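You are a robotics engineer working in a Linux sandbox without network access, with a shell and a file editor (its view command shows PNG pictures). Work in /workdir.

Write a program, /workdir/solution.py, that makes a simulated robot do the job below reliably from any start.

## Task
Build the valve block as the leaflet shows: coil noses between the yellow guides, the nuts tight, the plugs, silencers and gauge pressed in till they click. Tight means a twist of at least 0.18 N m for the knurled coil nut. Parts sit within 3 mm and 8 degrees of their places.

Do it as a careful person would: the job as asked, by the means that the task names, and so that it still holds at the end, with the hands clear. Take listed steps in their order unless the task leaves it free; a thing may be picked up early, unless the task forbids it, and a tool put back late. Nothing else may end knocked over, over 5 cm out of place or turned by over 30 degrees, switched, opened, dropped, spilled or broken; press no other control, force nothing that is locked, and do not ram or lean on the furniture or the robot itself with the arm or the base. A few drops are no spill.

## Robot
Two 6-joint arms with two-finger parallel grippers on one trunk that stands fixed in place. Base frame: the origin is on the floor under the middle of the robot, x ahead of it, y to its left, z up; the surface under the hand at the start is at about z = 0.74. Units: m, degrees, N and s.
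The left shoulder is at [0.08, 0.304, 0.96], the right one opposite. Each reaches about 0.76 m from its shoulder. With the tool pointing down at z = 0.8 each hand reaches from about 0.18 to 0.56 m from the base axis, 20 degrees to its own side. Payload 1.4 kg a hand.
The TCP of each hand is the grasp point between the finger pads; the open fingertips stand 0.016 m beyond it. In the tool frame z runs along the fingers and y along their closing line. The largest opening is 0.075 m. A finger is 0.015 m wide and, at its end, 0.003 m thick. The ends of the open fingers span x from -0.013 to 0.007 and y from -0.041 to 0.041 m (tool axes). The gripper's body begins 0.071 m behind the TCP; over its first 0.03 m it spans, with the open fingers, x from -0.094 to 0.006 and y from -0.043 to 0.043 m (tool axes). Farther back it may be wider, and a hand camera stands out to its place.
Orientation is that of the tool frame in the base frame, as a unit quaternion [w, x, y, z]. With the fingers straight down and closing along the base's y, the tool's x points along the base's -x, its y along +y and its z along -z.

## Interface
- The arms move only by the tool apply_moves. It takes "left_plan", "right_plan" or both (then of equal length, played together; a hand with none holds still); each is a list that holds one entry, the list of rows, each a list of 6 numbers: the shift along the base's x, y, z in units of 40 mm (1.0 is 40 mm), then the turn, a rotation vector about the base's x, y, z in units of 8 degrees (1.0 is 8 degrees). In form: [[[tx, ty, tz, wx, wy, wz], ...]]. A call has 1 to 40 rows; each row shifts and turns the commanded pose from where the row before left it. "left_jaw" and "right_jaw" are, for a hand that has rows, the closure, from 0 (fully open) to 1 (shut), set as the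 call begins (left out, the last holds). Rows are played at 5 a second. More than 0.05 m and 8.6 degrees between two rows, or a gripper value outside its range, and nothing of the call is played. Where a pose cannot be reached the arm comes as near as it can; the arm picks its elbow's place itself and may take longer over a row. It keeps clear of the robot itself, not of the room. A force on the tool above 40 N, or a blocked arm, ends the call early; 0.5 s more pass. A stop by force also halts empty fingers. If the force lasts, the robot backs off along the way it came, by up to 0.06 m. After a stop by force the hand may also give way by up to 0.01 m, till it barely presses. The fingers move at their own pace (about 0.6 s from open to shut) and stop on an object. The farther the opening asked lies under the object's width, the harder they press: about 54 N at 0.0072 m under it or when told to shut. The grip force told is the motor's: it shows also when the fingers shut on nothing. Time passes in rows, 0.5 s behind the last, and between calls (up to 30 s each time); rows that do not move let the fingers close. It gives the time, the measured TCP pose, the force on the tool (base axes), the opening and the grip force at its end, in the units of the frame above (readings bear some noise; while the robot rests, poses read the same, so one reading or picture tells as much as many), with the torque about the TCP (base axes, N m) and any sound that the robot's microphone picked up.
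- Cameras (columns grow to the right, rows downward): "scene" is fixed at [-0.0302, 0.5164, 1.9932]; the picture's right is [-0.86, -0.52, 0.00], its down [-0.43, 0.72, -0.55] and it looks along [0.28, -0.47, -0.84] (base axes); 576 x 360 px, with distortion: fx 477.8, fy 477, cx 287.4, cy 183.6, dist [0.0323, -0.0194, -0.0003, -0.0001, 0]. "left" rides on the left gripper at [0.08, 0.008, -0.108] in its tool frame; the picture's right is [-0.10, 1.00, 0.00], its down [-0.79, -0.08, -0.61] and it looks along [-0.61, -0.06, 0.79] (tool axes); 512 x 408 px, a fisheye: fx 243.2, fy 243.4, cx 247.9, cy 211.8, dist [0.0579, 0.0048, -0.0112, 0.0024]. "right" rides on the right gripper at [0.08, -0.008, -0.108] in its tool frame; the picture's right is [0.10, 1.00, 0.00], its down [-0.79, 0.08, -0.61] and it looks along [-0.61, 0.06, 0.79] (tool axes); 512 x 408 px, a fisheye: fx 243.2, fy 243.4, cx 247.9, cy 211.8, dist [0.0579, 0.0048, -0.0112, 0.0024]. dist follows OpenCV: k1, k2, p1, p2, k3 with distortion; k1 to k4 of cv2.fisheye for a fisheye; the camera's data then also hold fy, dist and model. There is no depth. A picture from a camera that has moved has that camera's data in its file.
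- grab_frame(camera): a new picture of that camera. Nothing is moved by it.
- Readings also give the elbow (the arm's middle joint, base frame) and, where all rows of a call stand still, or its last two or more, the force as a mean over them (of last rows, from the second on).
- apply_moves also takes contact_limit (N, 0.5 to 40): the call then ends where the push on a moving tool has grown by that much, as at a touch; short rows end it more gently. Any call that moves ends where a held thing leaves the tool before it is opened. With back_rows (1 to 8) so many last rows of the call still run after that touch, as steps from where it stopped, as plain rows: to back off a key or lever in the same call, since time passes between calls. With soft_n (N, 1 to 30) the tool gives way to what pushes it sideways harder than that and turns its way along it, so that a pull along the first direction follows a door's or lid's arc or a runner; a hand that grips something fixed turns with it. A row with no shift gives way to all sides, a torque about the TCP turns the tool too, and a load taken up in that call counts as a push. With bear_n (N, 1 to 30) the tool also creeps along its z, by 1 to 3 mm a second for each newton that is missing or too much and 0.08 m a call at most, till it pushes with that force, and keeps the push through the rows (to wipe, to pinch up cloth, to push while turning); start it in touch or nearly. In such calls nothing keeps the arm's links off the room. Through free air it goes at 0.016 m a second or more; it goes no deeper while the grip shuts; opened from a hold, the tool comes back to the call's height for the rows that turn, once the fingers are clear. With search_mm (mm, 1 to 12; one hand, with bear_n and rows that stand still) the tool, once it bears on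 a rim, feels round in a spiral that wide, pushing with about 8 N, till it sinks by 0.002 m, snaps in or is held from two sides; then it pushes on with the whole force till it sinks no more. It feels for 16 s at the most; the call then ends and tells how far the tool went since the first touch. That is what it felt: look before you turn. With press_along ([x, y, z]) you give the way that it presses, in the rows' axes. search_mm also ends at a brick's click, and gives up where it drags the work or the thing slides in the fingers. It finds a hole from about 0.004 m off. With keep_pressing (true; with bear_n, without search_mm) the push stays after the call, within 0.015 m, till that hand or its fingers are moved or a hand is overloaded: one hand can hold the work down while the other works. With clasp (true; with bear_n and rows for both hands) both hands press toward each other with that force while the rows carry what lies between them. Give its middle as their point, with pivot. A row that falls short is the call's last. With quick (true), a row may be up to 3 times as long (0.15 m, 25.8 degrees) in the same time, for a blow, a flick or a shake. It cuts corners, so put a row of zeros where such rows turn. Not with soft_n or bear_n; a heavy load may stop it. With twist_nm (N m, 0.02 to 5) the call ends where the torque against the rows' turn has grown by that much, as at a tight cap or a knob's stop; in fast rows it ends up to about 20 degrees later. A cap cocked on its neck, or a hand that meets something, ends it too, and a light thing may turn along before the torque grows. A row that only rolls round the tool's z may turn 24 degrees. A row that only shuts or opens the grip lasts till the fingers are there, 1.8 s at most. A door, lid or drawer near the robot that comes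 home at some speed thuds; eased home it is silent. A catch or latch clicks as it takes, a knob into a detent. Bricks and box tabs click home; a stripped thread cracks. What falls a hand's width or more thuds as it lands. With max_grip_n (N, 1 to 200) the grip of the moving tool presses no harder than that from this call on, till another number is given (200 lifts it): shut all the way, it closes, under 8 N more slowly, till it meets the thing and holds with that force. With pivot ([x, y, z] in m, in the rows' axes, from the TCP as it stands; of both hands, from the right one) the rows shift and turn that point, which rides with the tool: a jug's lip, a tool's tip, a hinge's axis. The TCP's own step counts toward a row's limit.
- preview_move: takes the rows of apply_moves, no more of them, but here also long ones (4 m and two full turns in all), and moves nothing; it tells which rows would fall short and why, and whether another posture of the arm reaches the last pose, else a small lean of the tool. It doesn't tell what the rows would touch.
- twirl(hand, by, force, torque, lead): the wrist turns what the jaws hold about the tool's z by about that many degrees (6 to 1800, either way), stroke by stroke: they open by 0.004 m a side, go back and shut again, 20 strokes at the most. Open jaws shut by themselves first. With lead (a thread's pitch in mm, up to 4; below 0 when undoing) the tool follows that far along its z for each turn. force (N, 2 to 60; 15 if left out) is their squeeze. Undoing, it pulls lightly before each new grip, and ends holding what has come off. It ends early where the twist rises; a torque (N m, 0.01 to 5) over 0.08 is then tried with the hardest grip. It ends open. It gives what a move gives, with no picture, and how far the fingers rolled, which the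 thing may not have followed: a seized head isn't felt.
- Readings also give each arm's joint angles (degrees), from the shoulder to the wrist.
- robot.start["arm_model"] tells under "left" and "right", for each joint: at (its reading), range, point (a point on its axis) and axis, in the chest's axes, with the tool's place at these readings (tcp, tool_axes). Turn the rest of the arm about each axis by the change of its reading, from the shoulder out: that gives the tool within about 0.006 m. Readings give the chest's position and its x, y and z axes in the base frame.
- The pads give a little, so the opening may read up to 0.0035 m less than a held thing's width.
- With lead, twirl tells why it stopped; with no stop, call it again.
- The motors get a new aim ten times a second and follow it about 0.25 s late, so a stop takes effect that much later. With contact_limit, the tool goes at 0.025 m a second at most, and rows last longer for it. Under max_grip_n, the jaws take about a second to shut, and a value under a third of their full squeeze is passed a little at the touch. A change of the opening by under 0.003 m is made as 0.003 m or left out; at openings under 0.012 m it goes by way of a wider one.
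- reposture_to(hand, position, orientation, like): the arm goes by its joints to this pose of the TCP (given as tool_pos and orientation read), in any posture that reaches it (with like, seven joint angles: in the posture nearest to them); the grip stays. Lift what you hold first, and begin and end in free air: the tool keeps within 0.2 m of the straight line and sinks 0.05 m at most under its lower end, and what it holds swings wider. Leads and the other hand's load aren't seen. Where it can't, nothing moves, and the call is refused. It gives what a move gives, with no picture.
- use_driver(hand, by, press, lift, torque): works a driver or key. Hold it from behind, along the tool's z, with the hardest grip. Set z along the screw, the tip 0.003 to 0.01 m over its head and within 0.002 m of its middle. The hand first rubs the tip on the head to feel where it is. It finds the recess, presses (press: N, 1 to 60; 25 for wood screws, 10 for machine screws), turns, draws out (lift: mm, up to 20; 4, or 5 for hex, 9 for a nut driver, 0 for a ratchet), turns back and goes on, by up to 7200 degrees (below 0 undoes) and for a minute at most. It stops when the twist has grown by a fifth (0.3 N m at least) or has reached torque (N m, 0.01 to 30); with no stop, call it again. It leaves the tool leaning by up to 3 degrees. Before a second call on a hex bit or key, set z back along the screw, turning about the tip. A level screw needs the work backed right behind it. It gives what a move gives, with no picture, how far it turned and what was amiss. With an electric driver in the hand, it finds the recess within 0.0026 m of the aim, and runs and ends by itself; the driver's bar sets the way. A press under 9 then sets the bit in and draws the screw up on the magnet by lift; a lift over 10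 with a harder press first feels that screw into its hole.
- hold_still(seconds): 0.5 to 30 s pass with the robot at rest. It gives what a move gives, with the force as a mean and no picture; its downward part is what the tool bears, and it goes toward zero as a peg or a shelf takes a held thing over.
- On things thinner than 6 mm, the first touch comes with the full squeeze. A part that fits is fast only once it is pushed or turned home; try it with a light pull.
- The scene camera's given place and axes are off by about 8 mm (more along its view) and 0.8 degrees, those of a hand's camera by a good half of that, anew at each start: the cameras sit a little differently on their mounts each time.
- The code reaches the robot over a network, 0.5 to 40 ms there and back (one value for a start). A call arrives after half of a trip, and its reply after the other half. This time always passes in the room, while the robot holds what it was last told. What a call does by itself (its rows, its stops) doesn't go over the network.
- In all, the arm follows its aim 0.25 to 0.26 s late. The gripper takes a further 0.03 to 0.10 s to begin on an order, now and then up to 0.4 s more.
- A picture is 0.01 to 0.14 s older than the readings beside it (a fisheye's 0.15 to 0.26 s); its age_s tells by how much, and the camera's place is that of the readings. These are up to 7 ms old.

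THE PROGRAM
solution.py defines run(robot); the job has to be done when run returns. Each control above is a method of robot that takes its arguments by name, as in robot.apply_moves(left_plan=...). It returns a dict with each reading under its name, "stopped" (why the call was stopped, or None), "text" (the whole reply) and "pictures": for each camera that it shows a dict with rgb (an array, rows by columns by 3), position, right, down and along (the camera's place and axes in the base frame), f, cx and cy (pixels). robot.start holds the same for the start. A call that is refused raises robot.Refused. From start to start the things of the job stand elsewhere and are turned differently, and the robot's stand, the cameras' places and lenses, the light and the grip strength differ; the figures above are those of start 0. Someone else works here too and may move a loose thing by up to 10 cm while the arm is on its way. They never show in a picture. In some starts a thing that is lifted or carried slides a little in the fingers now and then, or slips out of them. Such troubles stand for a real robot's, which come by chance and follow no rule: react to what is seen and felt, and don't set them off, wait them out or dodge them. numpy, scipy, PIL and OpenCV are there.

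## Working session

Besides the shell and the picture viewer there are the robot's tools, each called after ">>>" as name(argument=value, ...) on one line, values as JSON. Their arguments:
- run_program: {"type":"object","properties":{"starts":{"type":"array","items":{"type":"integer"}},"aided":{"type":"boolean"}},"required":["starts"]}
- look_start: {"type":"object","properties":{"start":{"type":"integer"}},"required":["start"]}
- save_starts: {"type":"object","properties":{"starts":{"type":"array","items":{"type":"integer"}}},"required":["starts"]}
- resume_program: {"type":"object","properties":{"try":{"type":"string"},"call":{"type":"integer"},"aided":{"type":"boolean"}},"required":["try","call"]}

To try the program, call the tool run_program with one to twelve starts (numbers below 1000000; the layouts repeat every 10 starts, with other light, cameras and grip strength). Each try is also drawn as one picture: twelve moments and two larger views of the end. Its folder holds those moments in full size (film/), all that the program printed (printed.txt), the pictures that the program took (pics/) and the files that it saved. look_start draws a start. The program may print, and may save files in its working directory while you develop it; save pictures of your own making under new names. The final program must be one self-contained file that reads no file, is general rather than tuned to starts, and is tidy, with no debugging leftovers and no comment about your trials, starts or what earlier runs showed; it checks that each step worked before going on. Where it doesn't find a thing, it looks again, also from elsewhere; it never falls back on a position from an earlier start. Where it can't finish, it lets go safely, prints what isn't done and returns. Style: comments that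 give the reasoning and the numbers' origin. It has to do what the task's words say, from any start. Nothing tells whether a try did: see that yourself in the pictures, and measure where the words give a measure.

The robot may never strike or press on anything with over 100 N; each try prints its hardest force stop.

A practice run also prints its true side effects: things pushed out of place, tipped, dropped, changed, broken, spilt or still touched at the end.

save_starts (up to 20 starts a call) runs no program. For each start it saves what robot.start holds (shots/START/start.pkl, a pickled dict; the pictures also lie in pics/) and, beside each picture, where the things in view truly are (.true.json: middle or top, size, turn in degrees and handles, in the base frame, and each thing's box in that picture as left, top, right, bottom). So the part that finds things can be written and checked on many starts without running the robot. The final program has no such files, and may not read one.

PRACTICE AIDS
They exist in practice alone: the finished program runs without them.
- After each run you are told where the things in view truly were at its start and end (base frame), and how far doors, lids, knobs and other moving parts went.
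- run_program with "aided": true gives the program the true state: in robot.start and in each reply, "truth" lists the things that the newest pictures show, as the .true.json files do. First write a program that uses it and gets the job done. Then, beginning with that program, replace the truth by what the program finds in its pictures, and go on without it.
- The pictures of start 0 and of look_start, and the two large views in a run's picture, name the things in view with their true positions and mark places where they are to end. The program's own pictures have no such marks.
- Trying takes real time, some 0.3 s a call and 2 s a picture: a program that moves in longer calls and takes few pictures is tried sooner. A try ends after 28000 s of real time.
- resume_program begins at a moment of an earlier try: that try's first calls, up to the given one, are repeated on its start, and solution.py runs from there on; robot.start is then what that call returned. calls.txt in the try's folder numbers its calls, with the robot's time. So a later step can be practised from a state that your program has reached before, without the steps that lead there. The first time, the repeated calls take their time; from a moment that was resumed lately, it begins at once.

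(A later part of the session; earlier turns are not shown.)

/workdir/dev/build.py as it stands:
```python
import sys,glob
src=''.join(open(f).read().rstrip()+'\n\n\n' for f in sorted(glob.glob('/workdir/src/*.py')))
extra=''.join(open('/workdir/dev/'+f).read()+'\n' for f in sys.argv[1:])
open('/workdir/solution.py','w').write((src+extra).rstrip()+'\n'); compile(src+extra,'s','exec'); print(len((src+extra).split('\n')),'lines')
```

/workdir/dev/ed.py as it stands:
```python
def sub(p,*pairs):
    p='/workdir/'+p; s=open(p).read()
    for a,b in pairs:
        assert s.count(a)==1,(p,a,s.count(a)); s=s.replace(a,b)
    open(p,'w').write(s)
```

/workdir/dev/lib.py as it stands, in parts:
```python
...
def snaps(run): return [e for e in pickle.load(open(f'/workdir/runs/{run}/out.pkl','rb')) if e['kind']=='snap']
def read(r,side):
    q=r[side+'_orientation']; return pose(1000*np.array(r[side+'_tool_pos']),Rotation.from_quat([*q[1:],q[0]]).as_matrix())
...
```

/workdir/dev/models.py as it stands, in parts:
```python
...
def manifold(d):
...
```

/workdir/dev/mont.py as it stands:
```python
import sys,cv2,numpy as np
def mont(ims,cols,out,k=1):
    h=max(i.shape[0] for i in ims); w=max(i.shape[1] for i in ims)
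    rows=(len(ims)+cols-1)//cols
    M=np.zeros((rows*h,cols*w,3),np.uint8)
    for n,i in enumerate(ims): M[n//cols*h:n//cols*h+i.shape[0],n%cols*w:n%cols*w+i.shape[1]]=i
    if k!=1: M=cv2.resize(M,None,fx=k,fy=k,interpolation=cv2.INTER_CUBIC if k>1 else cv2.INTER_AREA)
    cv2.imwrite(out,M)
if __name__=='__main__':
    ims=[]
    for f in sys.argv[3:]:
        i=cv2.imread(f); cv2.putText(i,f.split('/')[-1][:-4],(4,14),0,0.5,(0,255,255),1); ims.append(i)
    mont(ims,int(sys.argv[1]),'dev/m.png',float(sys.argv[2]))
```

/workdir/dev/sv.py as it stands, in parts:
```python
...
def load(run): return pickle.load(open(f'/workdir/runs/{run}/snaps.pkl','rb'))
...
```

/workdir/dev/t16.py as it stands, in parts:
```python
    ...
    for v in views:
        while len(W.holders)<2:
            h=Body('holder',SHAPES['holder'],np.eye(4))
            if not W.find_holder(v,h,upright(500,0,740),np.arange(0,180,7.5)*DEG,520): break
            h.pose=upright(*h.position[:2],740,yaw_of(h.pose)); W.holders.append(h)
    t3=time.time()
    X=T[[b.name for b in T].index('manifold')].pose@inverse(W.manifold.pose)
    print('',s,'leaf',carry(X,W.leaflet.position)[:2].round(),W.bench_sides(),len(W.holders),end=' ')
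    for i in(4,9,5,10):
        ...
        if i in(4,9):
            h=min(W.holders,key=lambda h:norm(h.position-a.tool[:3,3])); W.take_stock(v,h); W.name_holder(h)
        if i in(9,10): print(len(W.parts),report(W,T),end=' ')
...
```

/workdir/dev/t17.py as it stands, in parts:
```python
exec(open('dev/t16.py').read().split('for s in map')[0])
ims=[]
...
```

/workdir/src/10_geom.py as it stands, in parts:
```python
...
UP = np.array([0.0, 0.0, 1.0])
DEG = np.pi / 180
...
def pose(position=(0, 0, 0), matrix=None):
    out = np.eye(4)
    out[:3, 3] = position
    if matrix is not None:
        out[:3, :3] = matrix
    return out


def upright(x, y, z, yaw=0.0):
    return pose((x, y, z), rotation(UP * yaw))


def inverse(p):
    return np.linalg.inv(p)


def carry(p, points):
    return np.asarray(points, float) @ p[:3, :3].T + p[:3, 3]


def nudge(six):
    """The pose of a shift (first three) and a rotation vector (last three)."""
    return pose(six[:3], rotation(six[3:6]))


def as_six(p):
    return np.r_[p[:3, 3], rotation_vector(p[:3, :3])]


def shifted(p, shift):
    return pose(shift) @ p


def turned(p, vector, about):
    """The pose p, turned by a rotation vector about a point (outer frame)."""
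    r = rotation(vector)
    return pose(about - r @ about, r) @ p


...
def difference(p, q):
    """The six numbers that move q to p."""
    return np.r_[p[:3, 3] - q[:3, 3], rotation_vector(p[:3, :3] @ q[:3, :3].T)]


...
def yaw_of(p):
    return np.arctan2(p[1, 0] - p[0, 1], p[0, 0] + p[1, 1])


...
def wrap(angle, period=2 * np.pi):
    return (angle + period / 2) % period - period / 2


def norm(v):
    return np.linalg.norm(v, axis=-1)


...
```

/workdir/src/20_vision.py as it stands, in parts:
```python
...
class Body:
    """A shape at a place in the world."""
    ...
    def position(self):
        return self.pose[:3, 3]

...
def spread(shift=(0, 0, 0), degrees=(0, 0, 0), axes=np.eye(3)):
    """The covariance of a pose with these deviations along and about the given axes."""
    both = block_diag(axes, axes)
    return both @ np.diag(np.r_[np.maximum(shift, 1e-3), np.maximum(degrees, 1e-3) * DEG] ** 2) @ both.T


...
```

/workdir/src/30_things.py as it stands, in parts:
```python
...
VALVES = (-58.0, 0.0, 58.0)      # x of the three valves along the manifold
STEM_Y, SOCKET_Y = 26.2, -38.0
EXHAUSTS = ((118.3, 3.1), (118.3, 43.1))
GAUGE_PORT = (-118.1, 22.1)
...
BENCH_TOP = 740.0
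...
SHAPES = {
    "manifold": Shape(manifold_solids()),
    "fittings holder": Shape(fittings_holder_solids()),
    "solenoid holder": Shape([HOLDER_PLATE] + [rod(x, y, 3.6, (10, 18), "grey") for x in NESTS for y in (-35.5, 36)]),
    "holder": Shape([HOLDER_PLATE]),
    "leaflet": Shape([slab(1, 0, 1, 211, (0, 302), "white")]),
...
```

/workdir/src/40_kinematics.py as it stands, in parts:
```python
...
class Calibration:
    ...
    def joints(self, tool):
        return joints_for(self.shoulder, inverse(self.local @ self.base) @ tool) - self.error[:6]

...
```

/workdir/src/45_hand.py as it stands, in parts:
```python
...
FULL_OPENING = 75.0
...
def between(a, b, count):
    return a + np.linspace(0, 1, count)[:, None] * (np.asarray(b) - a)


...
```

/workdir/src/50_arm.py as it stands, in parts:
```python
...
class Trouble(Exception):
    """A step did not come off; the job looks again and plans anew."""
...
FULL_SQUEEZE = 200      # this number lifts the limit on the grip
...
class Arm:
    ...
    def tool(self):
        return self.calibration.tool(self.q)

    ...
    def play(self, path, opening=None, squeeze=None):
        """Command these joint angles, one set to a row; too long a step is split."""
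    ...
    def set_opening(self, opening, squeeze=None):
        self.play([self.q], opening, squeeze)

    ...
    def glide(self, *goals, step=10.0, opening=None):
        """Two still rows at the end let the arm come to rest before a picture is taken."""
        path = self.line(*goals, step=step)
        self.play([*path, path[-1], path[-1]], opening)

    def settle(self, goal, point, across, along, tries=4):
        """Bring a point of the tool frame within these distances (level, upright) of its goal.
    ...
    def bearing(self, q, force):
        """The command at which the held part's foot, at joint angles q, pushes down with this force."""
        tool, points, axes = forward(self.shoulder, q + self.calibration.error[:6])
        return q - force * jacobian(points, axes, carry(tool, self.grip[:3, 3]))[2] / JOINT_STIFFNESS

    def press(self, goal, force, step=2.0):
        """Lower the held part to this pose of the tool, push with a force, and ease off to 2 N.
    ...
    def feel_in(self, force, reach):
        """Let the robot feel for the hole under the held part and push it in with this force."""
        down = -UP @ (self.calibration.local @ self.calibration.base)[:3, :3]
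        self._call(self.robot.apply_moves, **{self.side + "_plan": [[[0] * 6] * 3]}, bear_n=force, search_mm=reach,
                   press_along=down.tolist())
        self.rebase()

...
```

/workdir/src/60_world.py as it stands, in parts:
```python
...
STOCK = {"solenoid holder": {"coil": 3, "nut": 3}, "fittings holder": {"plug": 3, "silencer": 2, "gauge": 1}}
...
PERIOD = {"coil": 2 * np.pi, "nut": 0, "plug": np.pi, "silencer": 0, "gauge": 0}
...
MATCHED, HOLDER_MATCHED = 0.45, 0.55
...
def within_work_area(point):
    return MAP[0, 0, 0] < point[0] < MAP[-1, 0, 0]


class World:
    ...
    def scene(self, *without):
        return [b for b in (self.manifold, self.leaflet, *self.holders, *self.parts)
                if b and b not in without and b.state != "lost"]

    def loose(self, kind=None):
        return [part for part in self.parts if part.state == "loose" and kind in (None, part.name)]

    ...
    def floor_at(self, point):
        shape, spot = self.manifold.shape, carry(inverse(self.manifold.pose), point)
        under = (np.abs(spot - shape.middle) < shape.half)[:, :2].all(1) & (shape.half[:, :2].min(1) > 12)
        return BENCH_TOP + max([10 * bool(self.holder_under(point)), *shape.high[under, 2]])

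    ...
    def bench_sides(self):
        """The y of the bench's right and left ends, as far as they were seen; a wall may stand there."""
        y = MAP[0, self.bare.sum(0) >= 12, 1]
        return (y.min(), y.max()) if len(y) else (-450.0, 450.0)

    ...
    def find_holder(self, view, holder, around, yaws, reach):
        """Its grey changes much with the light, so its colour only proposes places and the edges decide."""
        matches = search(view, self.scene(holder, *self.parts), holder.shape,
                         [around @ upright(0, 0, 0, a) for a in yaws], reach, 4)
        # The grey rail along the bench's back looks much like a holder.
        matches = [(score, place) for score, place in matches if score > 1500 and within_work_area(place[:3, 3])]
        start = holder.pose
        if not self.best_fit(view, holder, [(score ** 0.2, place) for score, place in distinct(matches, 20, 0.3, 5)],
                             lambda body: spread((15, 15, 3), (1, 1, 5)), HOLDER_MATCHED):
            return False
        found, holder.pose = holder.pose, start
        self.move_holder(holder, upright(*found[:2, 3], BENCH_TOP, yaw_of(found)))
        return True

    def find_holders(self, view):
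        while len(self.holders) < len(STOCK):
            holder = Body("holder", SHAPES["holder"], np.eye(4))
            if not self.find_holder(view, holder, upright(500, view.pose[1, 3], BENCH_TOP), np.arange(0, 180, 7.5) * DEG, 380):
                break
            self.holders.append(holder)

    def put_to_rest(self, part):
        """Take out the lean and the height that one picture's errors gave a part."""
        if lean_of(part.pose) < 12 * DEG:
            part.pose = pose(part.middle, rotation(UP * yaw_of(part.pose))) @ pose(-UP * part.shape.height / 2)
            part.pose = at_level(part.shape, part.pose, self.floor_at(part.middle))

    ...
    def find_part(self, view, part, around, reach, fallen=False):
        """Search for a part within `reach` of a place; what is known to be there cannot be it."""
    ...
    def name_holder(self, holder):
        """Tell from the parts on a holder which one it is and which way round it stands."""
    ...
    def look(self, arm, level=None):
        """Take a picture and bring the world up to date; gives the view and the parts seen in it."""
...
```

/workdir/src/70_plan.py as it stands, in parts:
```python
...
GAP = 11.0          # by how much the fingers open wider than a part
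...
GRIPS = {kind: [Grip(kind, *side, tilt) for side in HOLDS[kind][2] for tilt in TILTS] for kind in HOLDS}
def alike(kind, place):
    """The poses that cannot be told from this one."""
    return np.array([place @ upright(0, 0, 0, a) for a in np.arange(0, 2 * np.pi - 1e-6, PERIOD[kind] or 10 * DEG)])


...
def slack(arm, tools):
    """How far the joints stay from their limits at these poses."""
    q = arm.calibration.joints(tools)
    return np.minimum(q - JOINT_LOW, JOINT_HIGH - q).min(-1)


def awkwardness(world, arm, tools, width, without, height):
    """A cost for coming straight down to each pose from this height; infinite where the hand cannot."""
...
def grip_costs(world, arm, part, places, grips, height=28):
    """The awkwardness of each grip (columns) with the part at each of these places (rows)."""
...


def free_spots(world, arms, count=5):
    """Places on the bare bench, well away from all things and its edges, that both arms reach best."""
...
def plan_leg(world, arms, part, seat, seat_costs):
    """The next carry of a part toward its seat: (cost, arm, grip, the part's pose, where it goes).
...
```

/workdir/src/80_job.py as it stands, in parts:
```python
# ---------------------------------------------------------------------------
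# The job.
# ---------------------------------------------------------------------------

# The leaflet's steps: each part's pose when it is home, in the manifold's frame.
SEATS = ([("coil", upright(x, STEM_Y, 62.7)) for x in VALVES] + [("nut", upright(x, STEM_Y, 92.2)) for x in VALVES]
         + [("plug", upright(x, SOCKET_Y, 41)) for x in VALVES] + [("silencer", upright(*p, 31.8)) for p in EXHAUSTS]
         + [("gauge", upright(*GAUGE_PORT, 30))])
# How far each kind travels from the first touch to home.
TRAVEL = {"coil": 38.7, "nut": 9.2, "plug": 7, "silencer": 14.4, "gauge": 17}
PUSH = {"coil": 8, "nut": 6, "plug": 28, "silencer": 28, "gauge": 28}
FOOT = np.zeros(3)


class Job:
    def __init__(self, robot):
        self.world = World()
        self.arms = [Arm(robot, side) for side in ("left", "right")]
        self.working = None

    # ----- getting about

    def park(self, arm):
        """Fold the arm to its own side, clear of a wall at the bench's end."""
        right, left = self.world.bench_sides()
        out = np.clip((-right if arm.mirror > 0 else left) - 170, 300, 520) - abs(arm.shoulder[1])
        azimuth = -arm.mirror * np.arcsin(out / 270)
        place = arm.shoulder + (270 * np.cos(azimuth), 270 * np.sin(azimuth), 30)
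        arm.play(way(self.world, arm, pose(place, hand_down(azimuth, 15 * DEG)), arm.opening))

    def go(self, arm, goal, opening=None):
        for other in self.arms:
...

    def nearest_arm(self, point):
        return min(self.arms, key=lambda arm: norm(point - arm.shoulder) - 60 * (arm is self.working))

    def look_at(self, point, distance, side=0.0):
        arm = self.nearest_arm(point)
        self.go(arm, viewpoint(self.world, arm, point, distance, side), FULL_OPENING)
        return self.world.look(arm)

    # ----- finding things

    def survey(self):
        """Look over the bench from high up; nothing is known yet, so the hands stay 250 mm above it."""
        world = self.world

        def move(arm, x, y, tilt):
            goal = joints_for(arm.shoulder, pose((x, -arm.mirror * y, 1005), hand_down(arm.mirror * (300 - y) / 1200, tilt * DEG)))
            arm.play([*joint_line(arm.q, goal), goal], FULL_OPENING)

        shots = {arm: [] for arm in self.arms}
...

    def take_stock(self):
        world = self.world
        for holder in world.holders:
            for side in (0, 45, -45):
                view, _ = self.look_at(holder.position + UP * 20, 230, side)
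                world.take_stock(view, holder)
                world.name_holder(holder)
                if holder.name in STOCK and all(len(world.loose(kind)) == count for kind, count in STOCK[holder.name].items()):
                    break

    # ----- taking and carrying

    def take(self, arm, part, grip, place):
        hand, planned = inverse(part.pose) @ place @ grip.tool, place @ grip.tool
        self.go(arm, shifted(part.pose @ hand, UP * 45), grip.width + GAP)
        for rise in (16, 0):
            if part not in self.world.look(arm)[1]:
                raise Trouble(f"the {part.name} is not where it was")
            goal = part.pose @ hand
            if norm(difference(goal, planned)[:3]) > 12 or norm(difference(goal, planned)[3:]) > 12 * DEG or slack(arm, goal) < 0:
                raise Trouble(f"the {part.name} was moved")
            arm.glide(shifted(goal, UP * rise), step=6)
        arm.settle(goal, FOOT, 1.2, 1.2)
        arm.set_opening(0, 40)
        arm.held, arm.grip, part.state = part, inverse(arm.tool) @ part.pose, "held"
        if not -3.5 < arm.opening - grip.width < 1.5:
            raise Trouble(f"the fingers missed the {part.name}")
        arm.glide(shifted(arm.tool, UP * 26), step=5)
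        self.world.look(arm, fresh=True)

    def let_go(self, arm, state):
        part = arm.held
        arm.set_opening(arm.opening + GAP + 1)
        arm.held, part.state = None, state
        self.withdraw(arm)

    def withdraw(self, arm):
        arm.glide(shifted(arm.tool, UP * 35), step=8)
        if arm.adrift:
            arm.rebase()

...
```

```bash
cd /workdir; cat > /tmp/e3.py <<'E'
s=open('src/80_job.py').read()
about=s[s.index('    # ----- getting about'):s.index('    # ----- finding things')]
survey=s[s.index('    def survey'):s.index('    def take_stock')]
new='''# ---------------------------------------------------------------------------
# The job.
# ---------------------------------------------------------------------------

# The leaflet's steps in their order: each part's pose when it is home, in the manifold's frame.
SEATS = {
    "coil": [upright(x, STEM_Y, 62.7) for x in VALVES],
    "nut": [upright(x, STEM_Y, 92.2) for x in VALVES],
    "plug": [upright(x, SOCKET_Y, 41) for x in VALVES],
    "silencer": [upright(*port, 31.8) for port in EXHAUSTS],
    "gauge": [upright(*GAUGE_PORT, 30)],
}
# For each kind: its height over its seat when it stands on the rim, the height under which
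# it has surely entered, and the push that makes it enter.
ENTRY = {"coil": (38.7, 33, 4), "nut": (9.2, 7.5, 4), "plug": (8.3, 4.5, 20), "silencer": (14.4, 9, 6), "gauge": (17, 12, 6)}
ORIGIN = np.zeros(3)


class Job:
    def __init__(self, robot):
        self.world = World()
        self.arms = [Arm(robot, side) for side in ("left", "right")]
        self.working = None
        self.done = set()

'''+about+'''    # ----- finding things

'''+survey+'''    def take_stock(self):
        world = self.world
        for holder in world.holders:
            for side in (0, 45, -45):
                view, _ = self.look_at(holder.position + UP * 20, 230, side)
                if holder.name not in STOCK:
                    world.find_holder(view, holder, holder.pose, np.arange(0, 180, 7.5) * DEG, 60)
                world.take_stock(view, holder)
                world.name_holder(holder)
                if holder.name in STOCK and all(len(world.loose(kind)) == count for kind, count in STOCK[holder.name].items()):
                    break

    def hunt(self, part):
        """Look for a lost part round where it was, from three sides, and then all over the bench."""
        world, last = self.world, part.position * (1, 1, 0) + BENCH_TOP * UP
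        right, left = world.bench_sides()
        spots = [np.array([x, y, BENCH_TOP]) for x in (330, 480, 630) for y in np.arange(max(right, -700) + 100, min(left, 700), 180)]
        looks = [(last, side) for side in (0, 60, -60)] + [(spot, 0) for spot in sorted(spots, key=lambda spot: norm(spot - last))]
        for point, side in looks:
            try:
                view, _ = self.look_at(point + UP * 20, 240, side)
            except Trouble:
                continue
            if any(world.find_part(view, part, point, 110, fallen) for fallen in (False, True)):
                part.state = "loose"
                return
        raise Trouble(f"a {part.name} is nowhere to be seen")

    # ----- taking and carrying

    def take(self, arm, part, grip, place):
        world, planned = self.world, place @ grip.tool
        part.pose = place
        self.go(arm, shifted(planned, UP * 45), grip.width + GAP)
        view, seen = world.look(arm)
        if part not in seen and not world.find_part(view, part, part.position, 110):
            part.state = "lost"
            raise Trouble(f"the {part.name} is not where it was")
        change = difference(part.pose @ grip.tool, planned)
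        if norm(change[:3]) > 12 or norm(change[3:]) > 12 * DEG or slack(arm, part.pose @ grip.tool) < 0:
            raise Trouble(f"the {part.name} was moved")
        arm.glide(*(shifted(part.pose @ grip.tool, UP * rise) for rise in (28, 0)), step=7)
        world.look(arm)
        arm.settle(part.pose @ grip.tool, ORIGIN, 1.5, 1.2)
        arm.set_opening(0, FULL_SQUEEZE)
        if not -4 < arm.opening - grip.width < 1.5:
            raise Trouble(f"the fingers missed the {part.name}")
        # Closing, the pads centre the part and set it square to them.
        off = as_six(inverse(arm.tool) @ part.pose @ grip.tool) * (1, 0, 1, 0, 1, 0)
        arm.held, arm.grip, part.state = part, nudge(off) @ inverse(grip.tool), "held"
        level = world.floor_at(part.middle)
        world.look(arm, level)
        start = arm.tool
        arm.glide(shifted(start, UP * 26), step=5)
        # A part that binds in its nest lifts the holder, whose edge weighs 4.5 N and holds the arm back.
        if arm.tool[2, 3] - start[2, 3] < 16 and arm.force[2] < -3.5:
            arm.glide(start, step=4)
            self.let_go(arm, "loose")
            raise Trouble(f"the {part.name} is caught")

    def let_go(self, arm, state):
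        part = arm.held
        arm.set_opening(arm.opening + GAP + 1)
        arm.held, part.state = None, state
        arm.glide(shifted(arm.tool, UP * 35), step=8)

    def carry_to(self, arm, place, rise):
        """Bring the held part over the place, turned whichever way round suits the arm; gives that pose."""
        part = arm.held
        places = alike(part.name, place)
        cost = awkwardness(self.world, arm, places @ inverse(arm.grip), arm.opening + 1, [part], rise)
        place = places[np.where(np.isfinite(cost), cost, 100 - slack(arm, places @ inverse(arm.grip))).argmin()]
        self.go(arm, shifted(place, UP * rise) @ inverse(arm.grip))
        self.world.look(arm)
        return place

    def set_down(self, arm, place):
        place = self.carry_to(arm, place, 20)
        arm.press(place @ inverse(arm.grip), 3, step=4)
        part = arm.held
        self.let_go(arm, "loose")
        self.world.put_to_rest(part)

    def seat_costs(self, kind, seat):
        part = Body(kind, SHAPES[kind], seat)
        return {arm: grip_costs(self.world, arm, part, alike(kind, seat), GRIPS[kind], ENTRY[kind][0] + 10).min(0)
                for arm in self.arms}

    def fetch(self, kind, seat):
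        """Get a part of this kind into a hand that can bring it to the seat; gives that arm."""
        world, costs = self.world, self.seat_costs(kind, seat)
        if not world.loose(kind):
            lost = [part for part in world.parts if part.name == kind and part.state == "lost"]
            if not lost:
                home = [holder for holder in world.holders if kind in STOCK.get(holder.name, ())] or [world.manifold]
                lost = [Body(kind, SHAPES[kind], home[0].pose)]
                lost[0].state = "lost"
                world.parts += lost
            self.hunt(lost[0])
        for _ in range(4):
            part, (cost, arm, grip, place, goal) = min(((part, plan_leg(world, self.arms, part, seat, costs))
                                                        for part in world.loose(kind)), key=lambda plan: plan[1][0])
            if np.isinf(cost):
                raise Trouble(f"no grip brings a {kind} to its place")
            self.take(arm, part, grip, place)
            if goal is seat:
                return arm
            self.set_down(arm, goal)
        raise Trouble("too many carries")

    # ----- fitting

    def insert(self, arm, seat):
        """Set the held part on its stem or in its port, and push it home."""
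        part, world = arm.held, self.world
        rim, inside, push = ENTRY[part.name]
        seat = self.carry_to(arm, seat, rim + 14)

        def above(rise, turn=0.0):
            return shifted(seat @ upright(0, 0, 0, turn), UP * rise) @ inverse(arm.grip)

        def height():
            return part.position[2] - seat[2, 3]

        arm.heard = ""
        for attempt in range(4):
            arm.glide(above(rim + 4), step=3)
            if not attempt:
                world.look(arm)
            arm.settle(above(rim + 3), arm.grip[:3, 3], 0.6, 1.5)
            arm.press(above(rim - 3), push)
            if height() > inside and attempt:
                arm.feel_in(max(push, 8), 4)
                arm.press(shifted(arm.tool, -UP), push)
            if height() <= inside or "snap" in arm.heard:
                break
            world.look(arm, seat[2, 3] + rim)
        else:
            raise Trouble(f"the {part.name} does not go in")
        if part.name == "coil":
            # A nose that lands on a guide is turned off it.
            for turn in (0, 4, -4, 8, -8):
                arm.press(above(0, turn * DEG), 8, step=4)
                if height() < 2.5:
                    return
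            raise Trouble("the coil does not go down")
        if part.name != "nut":
            for force in (14, 20, 26, 32):
                if "snap" not in arm.heard:
                    arm.press(above(0), force, step=4)
            if "snap" not in arm.heard:
                raise Trouble(f"the {part.name} does not click")

    def start_nut(self, arm):
        """Turn the held nut onto its thread as far as the arm goes, before it is let go."""
        nut = arm.held
        tools = np.array([turned(arm.tool, -UP * a * DEG, nut.position) for a in range(8, 180, 8)])
        count = np.r_[np.isfinite(awkwardness(self.world, arm, tools, arm.opening + 1, [nut], 8)), False].argmin()
        if count:
            path = arm.calibration.joints(tools[:count])
            arm.play([*(arm.bearing(q, 3) for q in path), path[-1], path[-1]])

    def strokes(self, nut):
        """The arm, and its hand's poses, for the longest clockwise stroke round a nut."""
        best = (-np.inf, None, None)
        for arm, grip in itertools.product(self.arms, GRIPS["nut"]):
            tools = np.array([upright(*nut.position, -a * DEG) for a in range(0, 360, 8)]) @ grip.tool
            able = np.isfinite(awkwardness(self.world, arm, tools, grip.width, [nut], 8))
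            for first in np.flatnonzero(able & ~np.roll(able, 1)):
                count = np.roll(able, -first).argmin()
                merit = count * np.cos(grip.tilt) * (1.3 if arm is self.working else 1)
                best = max(best, (merit, arm, np.roll(tools, -first, 0)[:count]), key=lambda entry: entry[0])
        if best[1] is None:
            raise Trouble("no hand can turn the nut")
        return best[1:]

    def measure(self, arm, part):
        """See how high a part sits on its stem or in its port; False if it does not show there."""
        view, _ = self.world.look(arm)
        start, best = part.pose, (0, part.pose)
        for rise in (0, 4, -4):
            part.pose = shifted(start, UP * rise)
            share, _, _ = fit(view, self.world.scene(), {part: spread((0.2, 0.2, 3), (0.3, 0.3, 3))}, None, (5, 3, 2, 1.5))
            best = max(best, (share[part], part.pose), key=lambda entry: entry[0])
        part.pose = best[1] if best[0] > MATCHED else start
        return best[0] > MATCHED

    def twist(self, arm, nut):
        """The torque against a clockwise turn about the nut's axis, in N m."""
        return arm.moment[2] + np.cross(arm.tool[:3, 3] - nut.position, arm.force)[2] / 1000

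    def tighten(self, nut, seat):
        arm, tools = self.strokes(nut)
        wide, start = GRIPS["nut"][0].width + GAP, nut.position[2]
        self.go(arm, shifted(tools[0], UP * 25), wide)
        self.world.look(arm)
        arm.glide(tools[0], step=6)
        for stroke in range(int(10 * 45 / len(tools))):
            path = arm.calibration.joints(shifted(tools, UP * (nut.position[2] - start)))
            arm.play([arm.aim, *path[1:], path[-1]], 0, 10)
            if self.twist(arm, nut) > 0.2:
                self.finish_nut(arm, nut, path, wide)
                break
            arm.play([arm.aim, *path[-2::-1], path[0]], wide)
            if stroke % 2 == 0:
                self.measure(arm, nut)
        else:
            raise Trouble("the nut does not get tight")
        arm.set_opening(wide)
        arm.glide(shifted(arm.tool, UP * 35), step=8)

    def finish_nut(self, arm, nut, path, wide):
        pass

    def fit_part(self, kind, seat):
        part = next((p for p in self.world.parts if (p.name, p.state) == (kind, "placed") and norm(p.position - seat[:3, 3]) < 15), None)
        if not part:
            arm = self.fetch(kind, seat)
            part = arm.held
            self.insert(arm, seat)
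            if kind == "nut":
                self.start_nut(arm)
            rise = part.position[2] - seat[2, 3]
            self.let_go(arm, "placed")
            part.pose = shifted(seat, UP * rise)
        if kind == "nut":
            self.tighten(part, seat)
        self.measure(self.working, part)
        part.state = "home"

    def recover(self):
        """Get the working hand empty and clear."""
        arm, world = self.working, self.world
        if arm.held and arm.opening < 8:
            arm.held.state, arm.held = "lost", None
        if arm.held:
            arm.glide(shifted(arm.tool, UP * 45), step=6)
            self.set_down(arm, min(free_spots(world, [arm]), key=lambda spot: norm(spot[:3, 3] - arm.tool[:3, 3])))
        else:
            if arm.opening < FULL_OPENING - GAP:
                arm.set_opening(arm.opening + GAP)
            arm.glide(shifted(arm.tool, UP * 30), step=8)

    def build(self):
        for kind, seats in SEATS.items():
            seats = [self.world.manifold.pose @ seat for seat in seats]
            # The seat that is hardest to reach comes first, while its neighbours are still empty.
            for number in sorted(range(len(seats)), key=lambda n: -min(c.min() for c in self.seat_costs(kind, seats[n]).values())):
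                for attempt in range(5):
                    try:
                        if attempt:
                            self.recover()
                        self.fit_part(kind, seats[number])
                        self.done.add((kind, number))
                        break
                    except Trouble as trouble:
                        self.note(trouble)
                else:
                    self.recover()

    def note(self, trouble):
        print("trouble:", trouble)
'''
open('src/80_job.py','w').write(new)
E
python3 /tmp/e3.py
cat > dev/log.py <<'E'
import pickle,time,traceback
np.set_printoptions(precision=1,suppress=True,linewidth=250)
WALL={}; T0=time.time(); LOGF=open('log.txt','w'); SNAPS=[]; CTX=dict(n=0,t=0,truth=None,seat=None,M=None,job=None)
NM={'fittings holder':'fittings holder','solenoid holder':'solenoid holder','indicator plug':'plug','silencer':'silencer','pressure gauge':'gauge','solenoid coil':'coil','knurled coil nut':'nut','valve manifold':'manifold'}
HT=dict(plug=14,silencer=23,gauge=21,coil=15,nut=8)
def L(*a): print(f"[{CTX['n']} {CTX['t']:.0f}]",*a,file=LOGF,flush=True)
class Spy:
    def __init__(s,r): s._r=r; s.start=r.start; s.Refused=r.Refused; s.note(r.start)
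    def note(s,r):
        for t in r.get('truth') or []:
            if t['name']=='valve manifold': CTX['M']=upright(*(np.array(t['centre'][:2])*1e3),740,t['yaw']*DEG)
    def __getattr__(s,k):
        f=getattr(s._r,k)
        def g(**kw):
            CTX['n']+=1; t0=time.time(); r=f(**kw); WALL[k]=WALL.get(k,np.zeros(2))+(1,time.time()-t0); CTX['t']=r.get('t',CTX['t']); CTX['last']=r
            if k=='grab_frame': CTX['truth']=r.get('truth')
            odd=[l for l in r['text'].split('\n') if not l.startswith(('t:','left_','right_','chest','left joints','right joints'))]
            if odd and k!='grab_frame': L('   TEXT',k,' | '.join(odd)[:300])
            return r
        return g
def short(x): return getattr(x,'side',None) or getattr(x,'name',None) or (x if isinstance(x,(str,int,float)) else x[:3,3].round() if getattr(x,'shape',0)==(4,4) else f'w{x.width} tilt{x.tilt/DEG:.0f}' if isinstance(x,Grip) else str(x) if isinstance(x,Exception) else '')
def wrap_method(cls,name,after=None):
    f=getattr(cls,name)
    def g(s,*a,**k):
        if not after: L(name,*map(short,a))
        r=f(s,*a,**k)
        if after: after(s,r,*a)
        return r
    setattr(cls,name,g)
D6=np.array([1,1,1,1/DEG,1/DEG,1/DEG])
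def rel(arm):
    if arm.held and CTX['seat'] is not None and norm(arm.held.position-CTX['seat'][:3,3])<70:
        x=inverse(CTX['seat'])@arm.held.pose; return f"foot {x[:3,3]} lean {x[:2,2]/DEG} yaw {wrap(yaw_of(x),PERIOD[arm.held.name] or 1e-9)/DEG:.1f}"
    return f'tool {arm.tool[:3,3]}'
def true_of(w,part):
    T=[t for t in CTX['truth'] or [] if NM.get(t['name'])==part.name]
    if not T or CTX['M'] is None: return ''
    C=CTX['M']@inverse(w.manifold.pose); off=np.array((0,-6.3*(part.name=='coil'),HT[part.name])); c=carry(C@part.pose,off)
    t=min(T,key=lambda t:norm(np.array(t['centre'])*1e3-c)); tc=np.array(t['centre'])*1e3
    s=f" ERR {(c-tc)@CTX['M'][:3,:3]} tilt {t['tilt']}"
    if CTX['seat'] is not None and norm(tc-carry(C@CTX['seat'],off))<70: s+=f" TRUE {carry(inverse(C@CTX['seat']),tc)-off} yaw {wrap(t['yaw']-yaw_of(CTX['M'])/DEG,360):.0f}"
    return s
def after_play(s,r,path,*a): L('  play',s.side[0],len(path),rel(s),'F',s.force,'M',(s.moment*100).round(),'w',round(s.opening,1))
FITS=[]; _fit=fit
def fit(view,scene,free,*a,**k):
    r=_fit(view,scene,free,*a,**k); FITS.append({b:(r[0][b],r[1][b]) for b in free}); return r
def after_look(w,r,arm,*a):
    v,seen=r
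    SNAPS.append(dict(n=CTX['n'],grip=arm.grip if arm.held else None,side=arm.side,rgb=cv2.imencode('.png',np.clip(v.rgb,0,255).astype(np.uint8))[1],lens=(v.focal,v.centre,v.dist),cam=v.pose,free=np.packbits(v.free),q=arm.q,opening=arm.opening,bodies=[(b.name,b.pose,b.state) for b in w.scene()],truth=CTX['truth'],mount=arm.calibration.mount,tool=arm.tool,M=CTX['M'],seat=CTX['seat']))
    first=next((f for f in FITS if w.manifold in f),{}); part=arm.held or CTX.get('part')
    sh=max([f[part][0] for f in FITS if part in f]+[-1]); FITS.clear()
    L('  look',' '.join(f'{b.name[:2]}{s:.2f}/{c}' for b,(s,c) in first.items() if c),'seen',len(seen),f'sh{sh:.2f}',rel(arm),true_of(w,part) if part else '','grip' if arm.held else '',as_six(arm.grip)[:3] if arm.held else '')
wrap_method(Arm,'play',after_play); wrap_method(World,'look',after_look)
for n in('press','feel_in'): wrap_method(Arm,n)
for n,f in list(vars(Job).items()):
    if callable(f) and n not in('__init__','nearest_arm','go','seat_costs','twist','measure','note'): wrap_method(Job,n)
wrap_method(Job,'measure',lambda s,r,arm,part:(L('MEASURE',part.name,r,f'{max(f[part][0] for f in FITS if part in f):.2f}',as_six(inverse(CTX['seat'])@part.pose)*D6,true_of(s.world,part)),FITS.clear()))
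wrap_method(Job,'twist',lambda s,r,*a:L('TWIST',round(r,2)))
def _pre(name,fn):
    f=getattr(Job,name)
    def g(s,*a): fn(s,*a); return f(s,*a)
    setattr(Job,name,g)
_pre('fit_part',lambda s,k,seat:CTX.update(seat=seat)); _pre('take',lambda s,a,p,*r:CTX.update(part=p))
Job.note=lambda s,t:L('TROUBLE',t)
def dump(job=None):
    L('WALL',round(time.time()-T0),WALL,'cpu',time.process_time())
    pickle.dump(SNAPS,open('snaps.pkl','wb'))
E
cat > dev/x6.py <<'E'
def finish_nut(job,arm,nut,path,wide):
    CTX['nuts']=CTX.get('nuts',0)+1
    for sq in (10,15,20) if CTX['nuts']<3 or job.world.manifold.position[1]>-100 else (10,20,30,40,54):
        arm.play([arm.q],wide); arm.play(path[::-1][:4]); arm.play([arm.aim],0,sq); L('SQUEEZE',sq,CTX['last'][arm.side+'_grasp_force'])
        for x in between(path[-4],path[-1],7)[1:]:
            arm.play([x,x]); job.twist(arm,nut)
Job.finish_nut=finish_nut
def run(robot):
    job=Job(Spy(robot))
    try:
        job.survey(); job.take_stock(); L('stock',[p.name[:2] for p in job.world.scene()])
        job.build(); job.park(job.working)
    except Exception: L(traceback.format_exc()); print(traceback.format_exc()[-200:])
    L('DONE',len(job.done)); print(len(job.done)); dump()
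E
python3 dev/build.py log.py x6.py
cat > /tmp/e4.py <<'E'
import sys; sys.path.insert(0,'/workdir/dev')
from ed import sub
sub('dev/t16.py',('''        while len(W.holders)<2:
            h=Body('holder',SHAPES['holder'],np.eye(4))
            if not W.find_holder(v,h,upright(500,0,740),np.arange(0,180,7.5)*DEG,520): break
            h.pose=upright(*h.position[:2],740,yaw_of(h.pose)); W.holders.append(h)
''','''        W.find_holders(v)
'''),("; W.take_stock(v,h)","; W.find_holder(v,h,h.pose,np.arange(0,180,7.5)*DEG,60); W.take_stock(v,h)"))
E
python3 /tmp/e4.py; export OMP_NUM_THREADS=1; (python3 dev/t16.py 10 11 12 13 14 > /tmp/a.txt 2>&1 & python3 dev/t16.py 15 16 17 18 19 > /tmp/b.txt 2>&1; wait); cat /tmp/a.txt /tmp/b.txt
```

```text
1910 lines
1111 10 leaf [ 647. -192.] (np.float64(-860.0), np.float64(440.0)) 2 0 5 ['nut 58/0', 'plug?', 'plug?', 'plug?', 'silencer?', 'silencer?', 'gauge?', 'fittings holder?', 'solenoid holder?'] 0 5 5 ['nut 62/0', 'plug?', 'plug?', 'plug?', 'silencer?', 'silencer?', 'gauge?', 'fittings holder?', 'solenoid holder?'] 0 [ 6.5  0.6  0.7 15. ]
1111 11 leaf [744. 167.] (np.float64(-560.0), np.float64(740.0)) 2 0 12 [] 0 6 12 [] 6 [ 6.6  0.6  0.8 16.4]
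1011 12 leaf [ 638. -165.] (np.float64(-770.0), np.float64(540.0)) 2 0 11 ['nut 59/0'] 0 5 11 ['coil 9/1', 'coil 8/0', 'coil 7/1', 'nut 12/0', 'nut 61/0', 'nut 9/0', 'solenoid holder 10/1'] 6 [10.8  0.6  1.4 17.3]
1111 13 leaf [704. -15.] (np.float64(-570.0), np.float64(750.0)) 2 0 12 [] 0 6 12 [] 6 [ 6.6  0.4  0.7 12.2]
1111 14 leaf [ 713. -122.] (np.float64(-630.0), np.float64(680.0)) 2 0 11 ['nut 55/0'] 0 5 11 ['nut 56/0'] 6 [ 6.2  0.5  0.8 11.3]
1111 15 leaf [748.  48.] (np.float64(-650.0), np.float64(660.0)) 2 0 6 ['coil 6/0', 'plug?', 'plug?', 'plug?', 'silencer?', 'silencer?', 'gauge?', 'fittings holder?'] 0 6 6 ['plug?', 'plug?', 'plug?', 'silencer?', 'silencer?', 'gauge?', 'fittings holder?'] 0 [ 7.9  0.5  1.2 12. ]
1011 16 leaf [ 709. -135.] (np.float64(-830.0), np.float64(470.0)) 2 0 5 ['coil 7/2', 'nut 71/0', 'plug?', 'plug?', 'plug?', 'silencer?', 'silencer?', 'gauge?', 'fittings holder?', 'solenoid holder?'] 0 5 5 ['coil 6/0', 'coil 6/0', 'nut 75/0', 'plug?', 'plug?', 'plug?', 'silencer?', 'silencer?', 'gauge?', 'fittings holder?', 'solenoid holder?'] 0 [11.4  0.6  0.6 15.6]
1111 17 leaf [781.  70.] (np.float64(-510.0), np.float64(790.0)) 2 0 11 ['coil 21/1', 'coil 21/1', 'coil 41/1', 'nut 24/0', 'nut 42/0', 'nut 102/0', 'solenoid holder 41/0'] 0 1 11 ['coil 6/1', 'coil 54/1', 'nut 13/0', 'nut 60/0', 'nut 120/0', 'solenoid holder 54/0'] 5 [ 6.8  0.6  0.8 17.1]
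1011 18 leaf [ 621. -137.] (np.float64(-880.0), np.float64(430.0)) 2 0 5 ['nut 72/0', 'plug?', 'plug?', 'plug?', 'silencer?', 'silencer?', 'gauge?', 'fittings holder?', 'solenoid holder?'] 0 5 5 ['nut 74/0', 'plug?', 'plug?', 'plug?', 'silencer?', 'silencer?', 'gauge?', 'fittings holder?', 'solenoid holder?'] 0 [ 8.2  0.5  1.3 13.6]
1111 19 leaf [716. -95.] (np.float64(-740.0), np.float64(570.0)) 2 0 6 ['plug?', 'plug?', 'plug?', 'silencer?', 'silencer?', 'gauge?', 'fittings holder?'] 0 6 6 ['coil 8/1', 'coil 6/1', 'nut 7/0', 'nut 7/0', 'nut 6/0', 'plug?', 'plug?', 'plug?', 'silencer?', 'silencer?', 'gauge?', 'solenoid holder 6/1', 'fittings holder?'] 0 [5.8 0.4 0.5 9.2]
```

```bash
cd /workdir; cat > dev/t28.py <<'E'
import sys; a=sys.argv[1:]; sys.argv=sys.argv[:1]
exec(open('/workdir/dev/t16.py').read())
_bf=World.best_fit
def bf(self,view,body,matches,cov,enough):
    scene=self.scene(body)+[body]; st=body.pose; out=[]
    for w,p in matches:
        body.pose=p; sh,c,_=fit(view,scene,{body:cov(body)},None,(4,3,2,1.5)); out.append(f'{w:.0f} {body.position.round()} {sh[body]:.2f}/{c[body]}')
    body.pose=st; print('   ',body.name,' | '.join(out)); return _bf(self,view,body,matches,cov,enough)
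World.best_fit=bf
sys.argv=['x']+a
exec(open('/workdir/dev/t16.py').read().split('def report')[1].join(['def report','']))
E
OMP_NUM_THREADS=1 python3 dev/t28.py 10 | cut -c1-220 | head -30; python3 - <<'E'
import json,glob
for t in json.load(open(glob.glob('/workdir/shots/0/pics/*scene.true.json')[0]))['things']:
    if 'holder' in t['name'] or 'nut' in t['name']: print(t['name'],t['centre'])
E
```

```text
1111    holder 9 [521.  73. 743.] 0.74/123 | 8 [530.  69. 740.] 0.14/104 | 8 [525.  65. 740.] 0.07/123 | 7 [521.  69. 740.] 0.09/105 | 7 [516.  71. 740.] 0.06/97
    holder 6 [649. 503. 740.] 0.20/110 | 6 [646. 499. 740.] 0.15/111 | 6 [525.  73. 742.] 0.67/63 | 6 [633. 499. 740.] 0.09/109 | 5 [608. 499. 740.] 0.05/101
 10 leaf [ 647. -192.] (np.float64(-860.0), np.float64(440.0)) 2     holder 5 [522.  74. 741.] 0.84/73
    coil 3091 [558.  85. 750.] 0.80/178 | 2905 [578.  27. 750.] 0.83/178 | 2433 [538. 141. 750.] 0.78/143 | 1744 [558.  85. 750.] 0.30/181
    coil 2905 [578.  27. 750.] 0.83/178 | 2433 [538. 141. 750.] 0.78/143 | 1619 [538. 142. 750.] 0.27/179 | 1608 [538. 142. 750.] 0.28/145
    coil 2433 [538. 141. 750.] 0.78/143 | 1619 [538. 142. 750.] 0.27/179 | 1608 [538. 142. 750.] 0.29/145 | 1309 [538. 141. 750.] 0.66/140
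    nut 1737 [510.  19. 750.] 0.93/76 | 1565 [490.  61. 750.] 0.96/75
    nut 1565 [490.  61. 750.] 0.96/75
    nut 
    plug 
    silencer 259 [651. -52. 740.] 0.21/91
    gauge 
0     holder 
    nut 
    plug 
    silencer 
    gauge 
5 ['nut 58/0', 'plug?', 'plug?', 'plug?', 'silencer?', 'silencer?', 'gauge?', 'fittings holder?', 'solenoid holder?'] 0 5 5 ['nut 62/0', 'plug?', 'plug?', 'plug?', 'silencer?', 'silencer?', 'gauge?', 'fittings holder?', 
knurled coil nut [0.474, 0.123, 0.758]
knurled coil nut [0.492, 0.066, 0.758]
knurled coil nut [0.509, 0.023, 0.759]
fittings holder [0.492, -0.432, 0.752]
solenoid holder [0.526, 0.076, 0.749]
```

```bash
cd /workdir; cat > /tmp/e5.py <<'E'
import sys; sys.path.insert(0,'/workdir/dev')
from ed import sub
sub('src/60_world.py',('''        matches = [(score, place) for score, place in matches if score > 1500 and within_work_area(place[:3, 3])]
''','''        matches = [(score, place) for score, place in matches if score > 1500 and within_work_area(place[:3, 3])
                   and all(norm(place[:3, 3] - other.position) > 120 for other in self.holders if other is not holder)]
'''))
sub('dev/t16.py',("W.bench_sides(),",""))
E
python3 /tmp/e5.py; export OMP_NUM_THREADS=1; (python3 dev/t16.py 10 11 12 13 14 > /tmp/a.txt 2>&1 & python3 dev/t16.py 15 16 17 18 19 > /tmp/b.txt 2>&1; wait); cat /tmp/a.txt /tmp/b.txt; python3 dev/t28.py 14 | cut -c1-200 | grep -v "coil\|plug"
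```

```text
1111 10 leaf [ 647. -192.] 2 0 11 ['nut 58/0'] 0 5 11 ['nut 61/0'] 6 [ 6.7  0.6  1.5 12.9]
1111 11 leaf [744. 167.] 2 0 12 [] 0 6 12 [] 6 [ 4.7  0.4  0.5 11.1]
1011 12 leaf [ 638. -165.] 2 0 11 ['nut 59/0'] 0 5 11 ['coil 9/1', 'coil 8/0', 'coil 7/1', 'nut 12/0', 'nut 61/0', 'nut 9/0', 'solenoid holder 10/1'] 6 [ 8.4  0.5  0.9 11.7]
1111 13 leaf [704. -15.] 2 0 12 [] 0 6 12 [] 6 [ 4.9  0.4  0.7 11.6]
1111 14 leaf [ 713. -122.] 2 0 11 ['nut 55/0'] 0 5 11 ['nut 56/0'] 6 [ 5.5  0.5  0.6 11. ]
1111 15 leaf [748.  48.] 2 0 12 ['coil 6/0'] 0 6 12 ['coil 7/1'] 6 [ 6.1  0.4  1.1 10.5]
1011 16 leaf [ 709. -135.] 2 0 11 ['nut 72/0'] 0 5 11 ['nut 72/0'] 6 [ 8.5  0.4  0.9 12.5]
1111 17 leaf [781.  70.] 2 0 11 ['coil 21/1', 'coil 21/1', 'coil 41/1', 'nut 24/0', 'nut 42/0', 'nut 102/0', 'solenoid holder 41/0'] 0 1 11 ['coil 6/1', 'coil 54/1', 'nut 13/0', 'nut 60/0', 'nut 120/0', 'solenoid holder 54/0'] 5 [ 4.9  0.6  0.8 15.8]
1011 18 leaf [ 621. -137.] 2 0 11 ['nut 71/0'] 0 5 11 ['nut 71/0'] 6 [10.2  0.6  1.7 16.7]
1111 19 leaf [716. -95.] 2 0 12 [] 0 6 12 [] 6 [ 5.7  0.4  0.9 11.1]
1111    holder 8 [460. 325. 741.] 0.94/49 | 8 [451. 363. 740.] 0.43/46 | 7 [ 578. -271.  740.] 0.67/126 | 7 [447. 320. 740.] 0.17/48 | 7 [426. 322. 740.] 0.38/40
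    holder 7 [ 578. -271.  740.] 0.67/126 | 7 [ 586. -268.  741.] 0.29/126 | 6 [ 577. -261.  740.] 0.16/126 | 6 [ 589. -255.  740.] 0.16/95 | 6 [ 594. -253.  740.] 0.13/126
 14 leaf [ 713. -122.] 2     holder 9 [457. 324. 742.] 0.83/76 | 8 [457. 324. 742.] 0.82/76 | 8 [425. 313. 741.] 0.51/47 | 8 [444. 321. 740.] 0.13/54 | 8 [436. 322. 740.] 0.12/50
    nut 1446 [408. 342. 750.] 0.96/54 | 1279 [456. 394. 750.] 0.97/76 | 286 [396. 345. 750.] 0.08/26
    nut 1279 [456. 394. 750.] 0.97/76
    nut 
    silencer 436 [398. 284. 750.] 0.21/75 | 431 [399. 292. 750.] 0.38/79 | 418 [392. 290. 750.] 0.20/40
    gauge 1033 [388. 288. 750.] 0.28/53
0     holder 8 [ 580. -281.  741.] 0.63/67 | 8 [ 580. -281.  741.] 0.64/67 | 8 [ 559. -257.  740.] 0.35/49 | 8 [ 561. -274.  740.] 0.12/48 | 7 [ 572. -286.  741.] 0.15/54
    nut 
    silencer 1123 [ 617. -224.  750.] 0.78/90 | 787 [ 610. -284.  750.] 0.75/87 | 765 [ 617. -224.  750.] 0.78/90 | 298 [ 697. -162.  740.] 0.15/94
    silencer 787 [ 610. -284.  750.] 0.75/87 | 298 [ 697. -162.  740.] 0.15/94 | 295 [ 696. -156.  740.] 0.16/93 | 267 [ 702. -237.  740.] 0.13/93
    gauge 2211 [ 604. -345.  750.] 0.76/117
11 ['nut 55/0'] 0 5 11 ['nut 56/0'] 6 [ 7.9  0.5  1.  16.8]
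```

```bash
cd /workdir; cat > dev/t29.py <<'E'
from lib import *
ims=[]
for s,i in((14,4),(10,4),(17,4),(17,5),(12,4),(12,5)):
    e=snaps(f'006_start{s}')[i]; ims.append(e['pic']['rgb'][:,:,::-1])
mont(ims,3,'/workdir/dev/m.png')
E
python3 dev/t29.py
```

```text
(no output)
```

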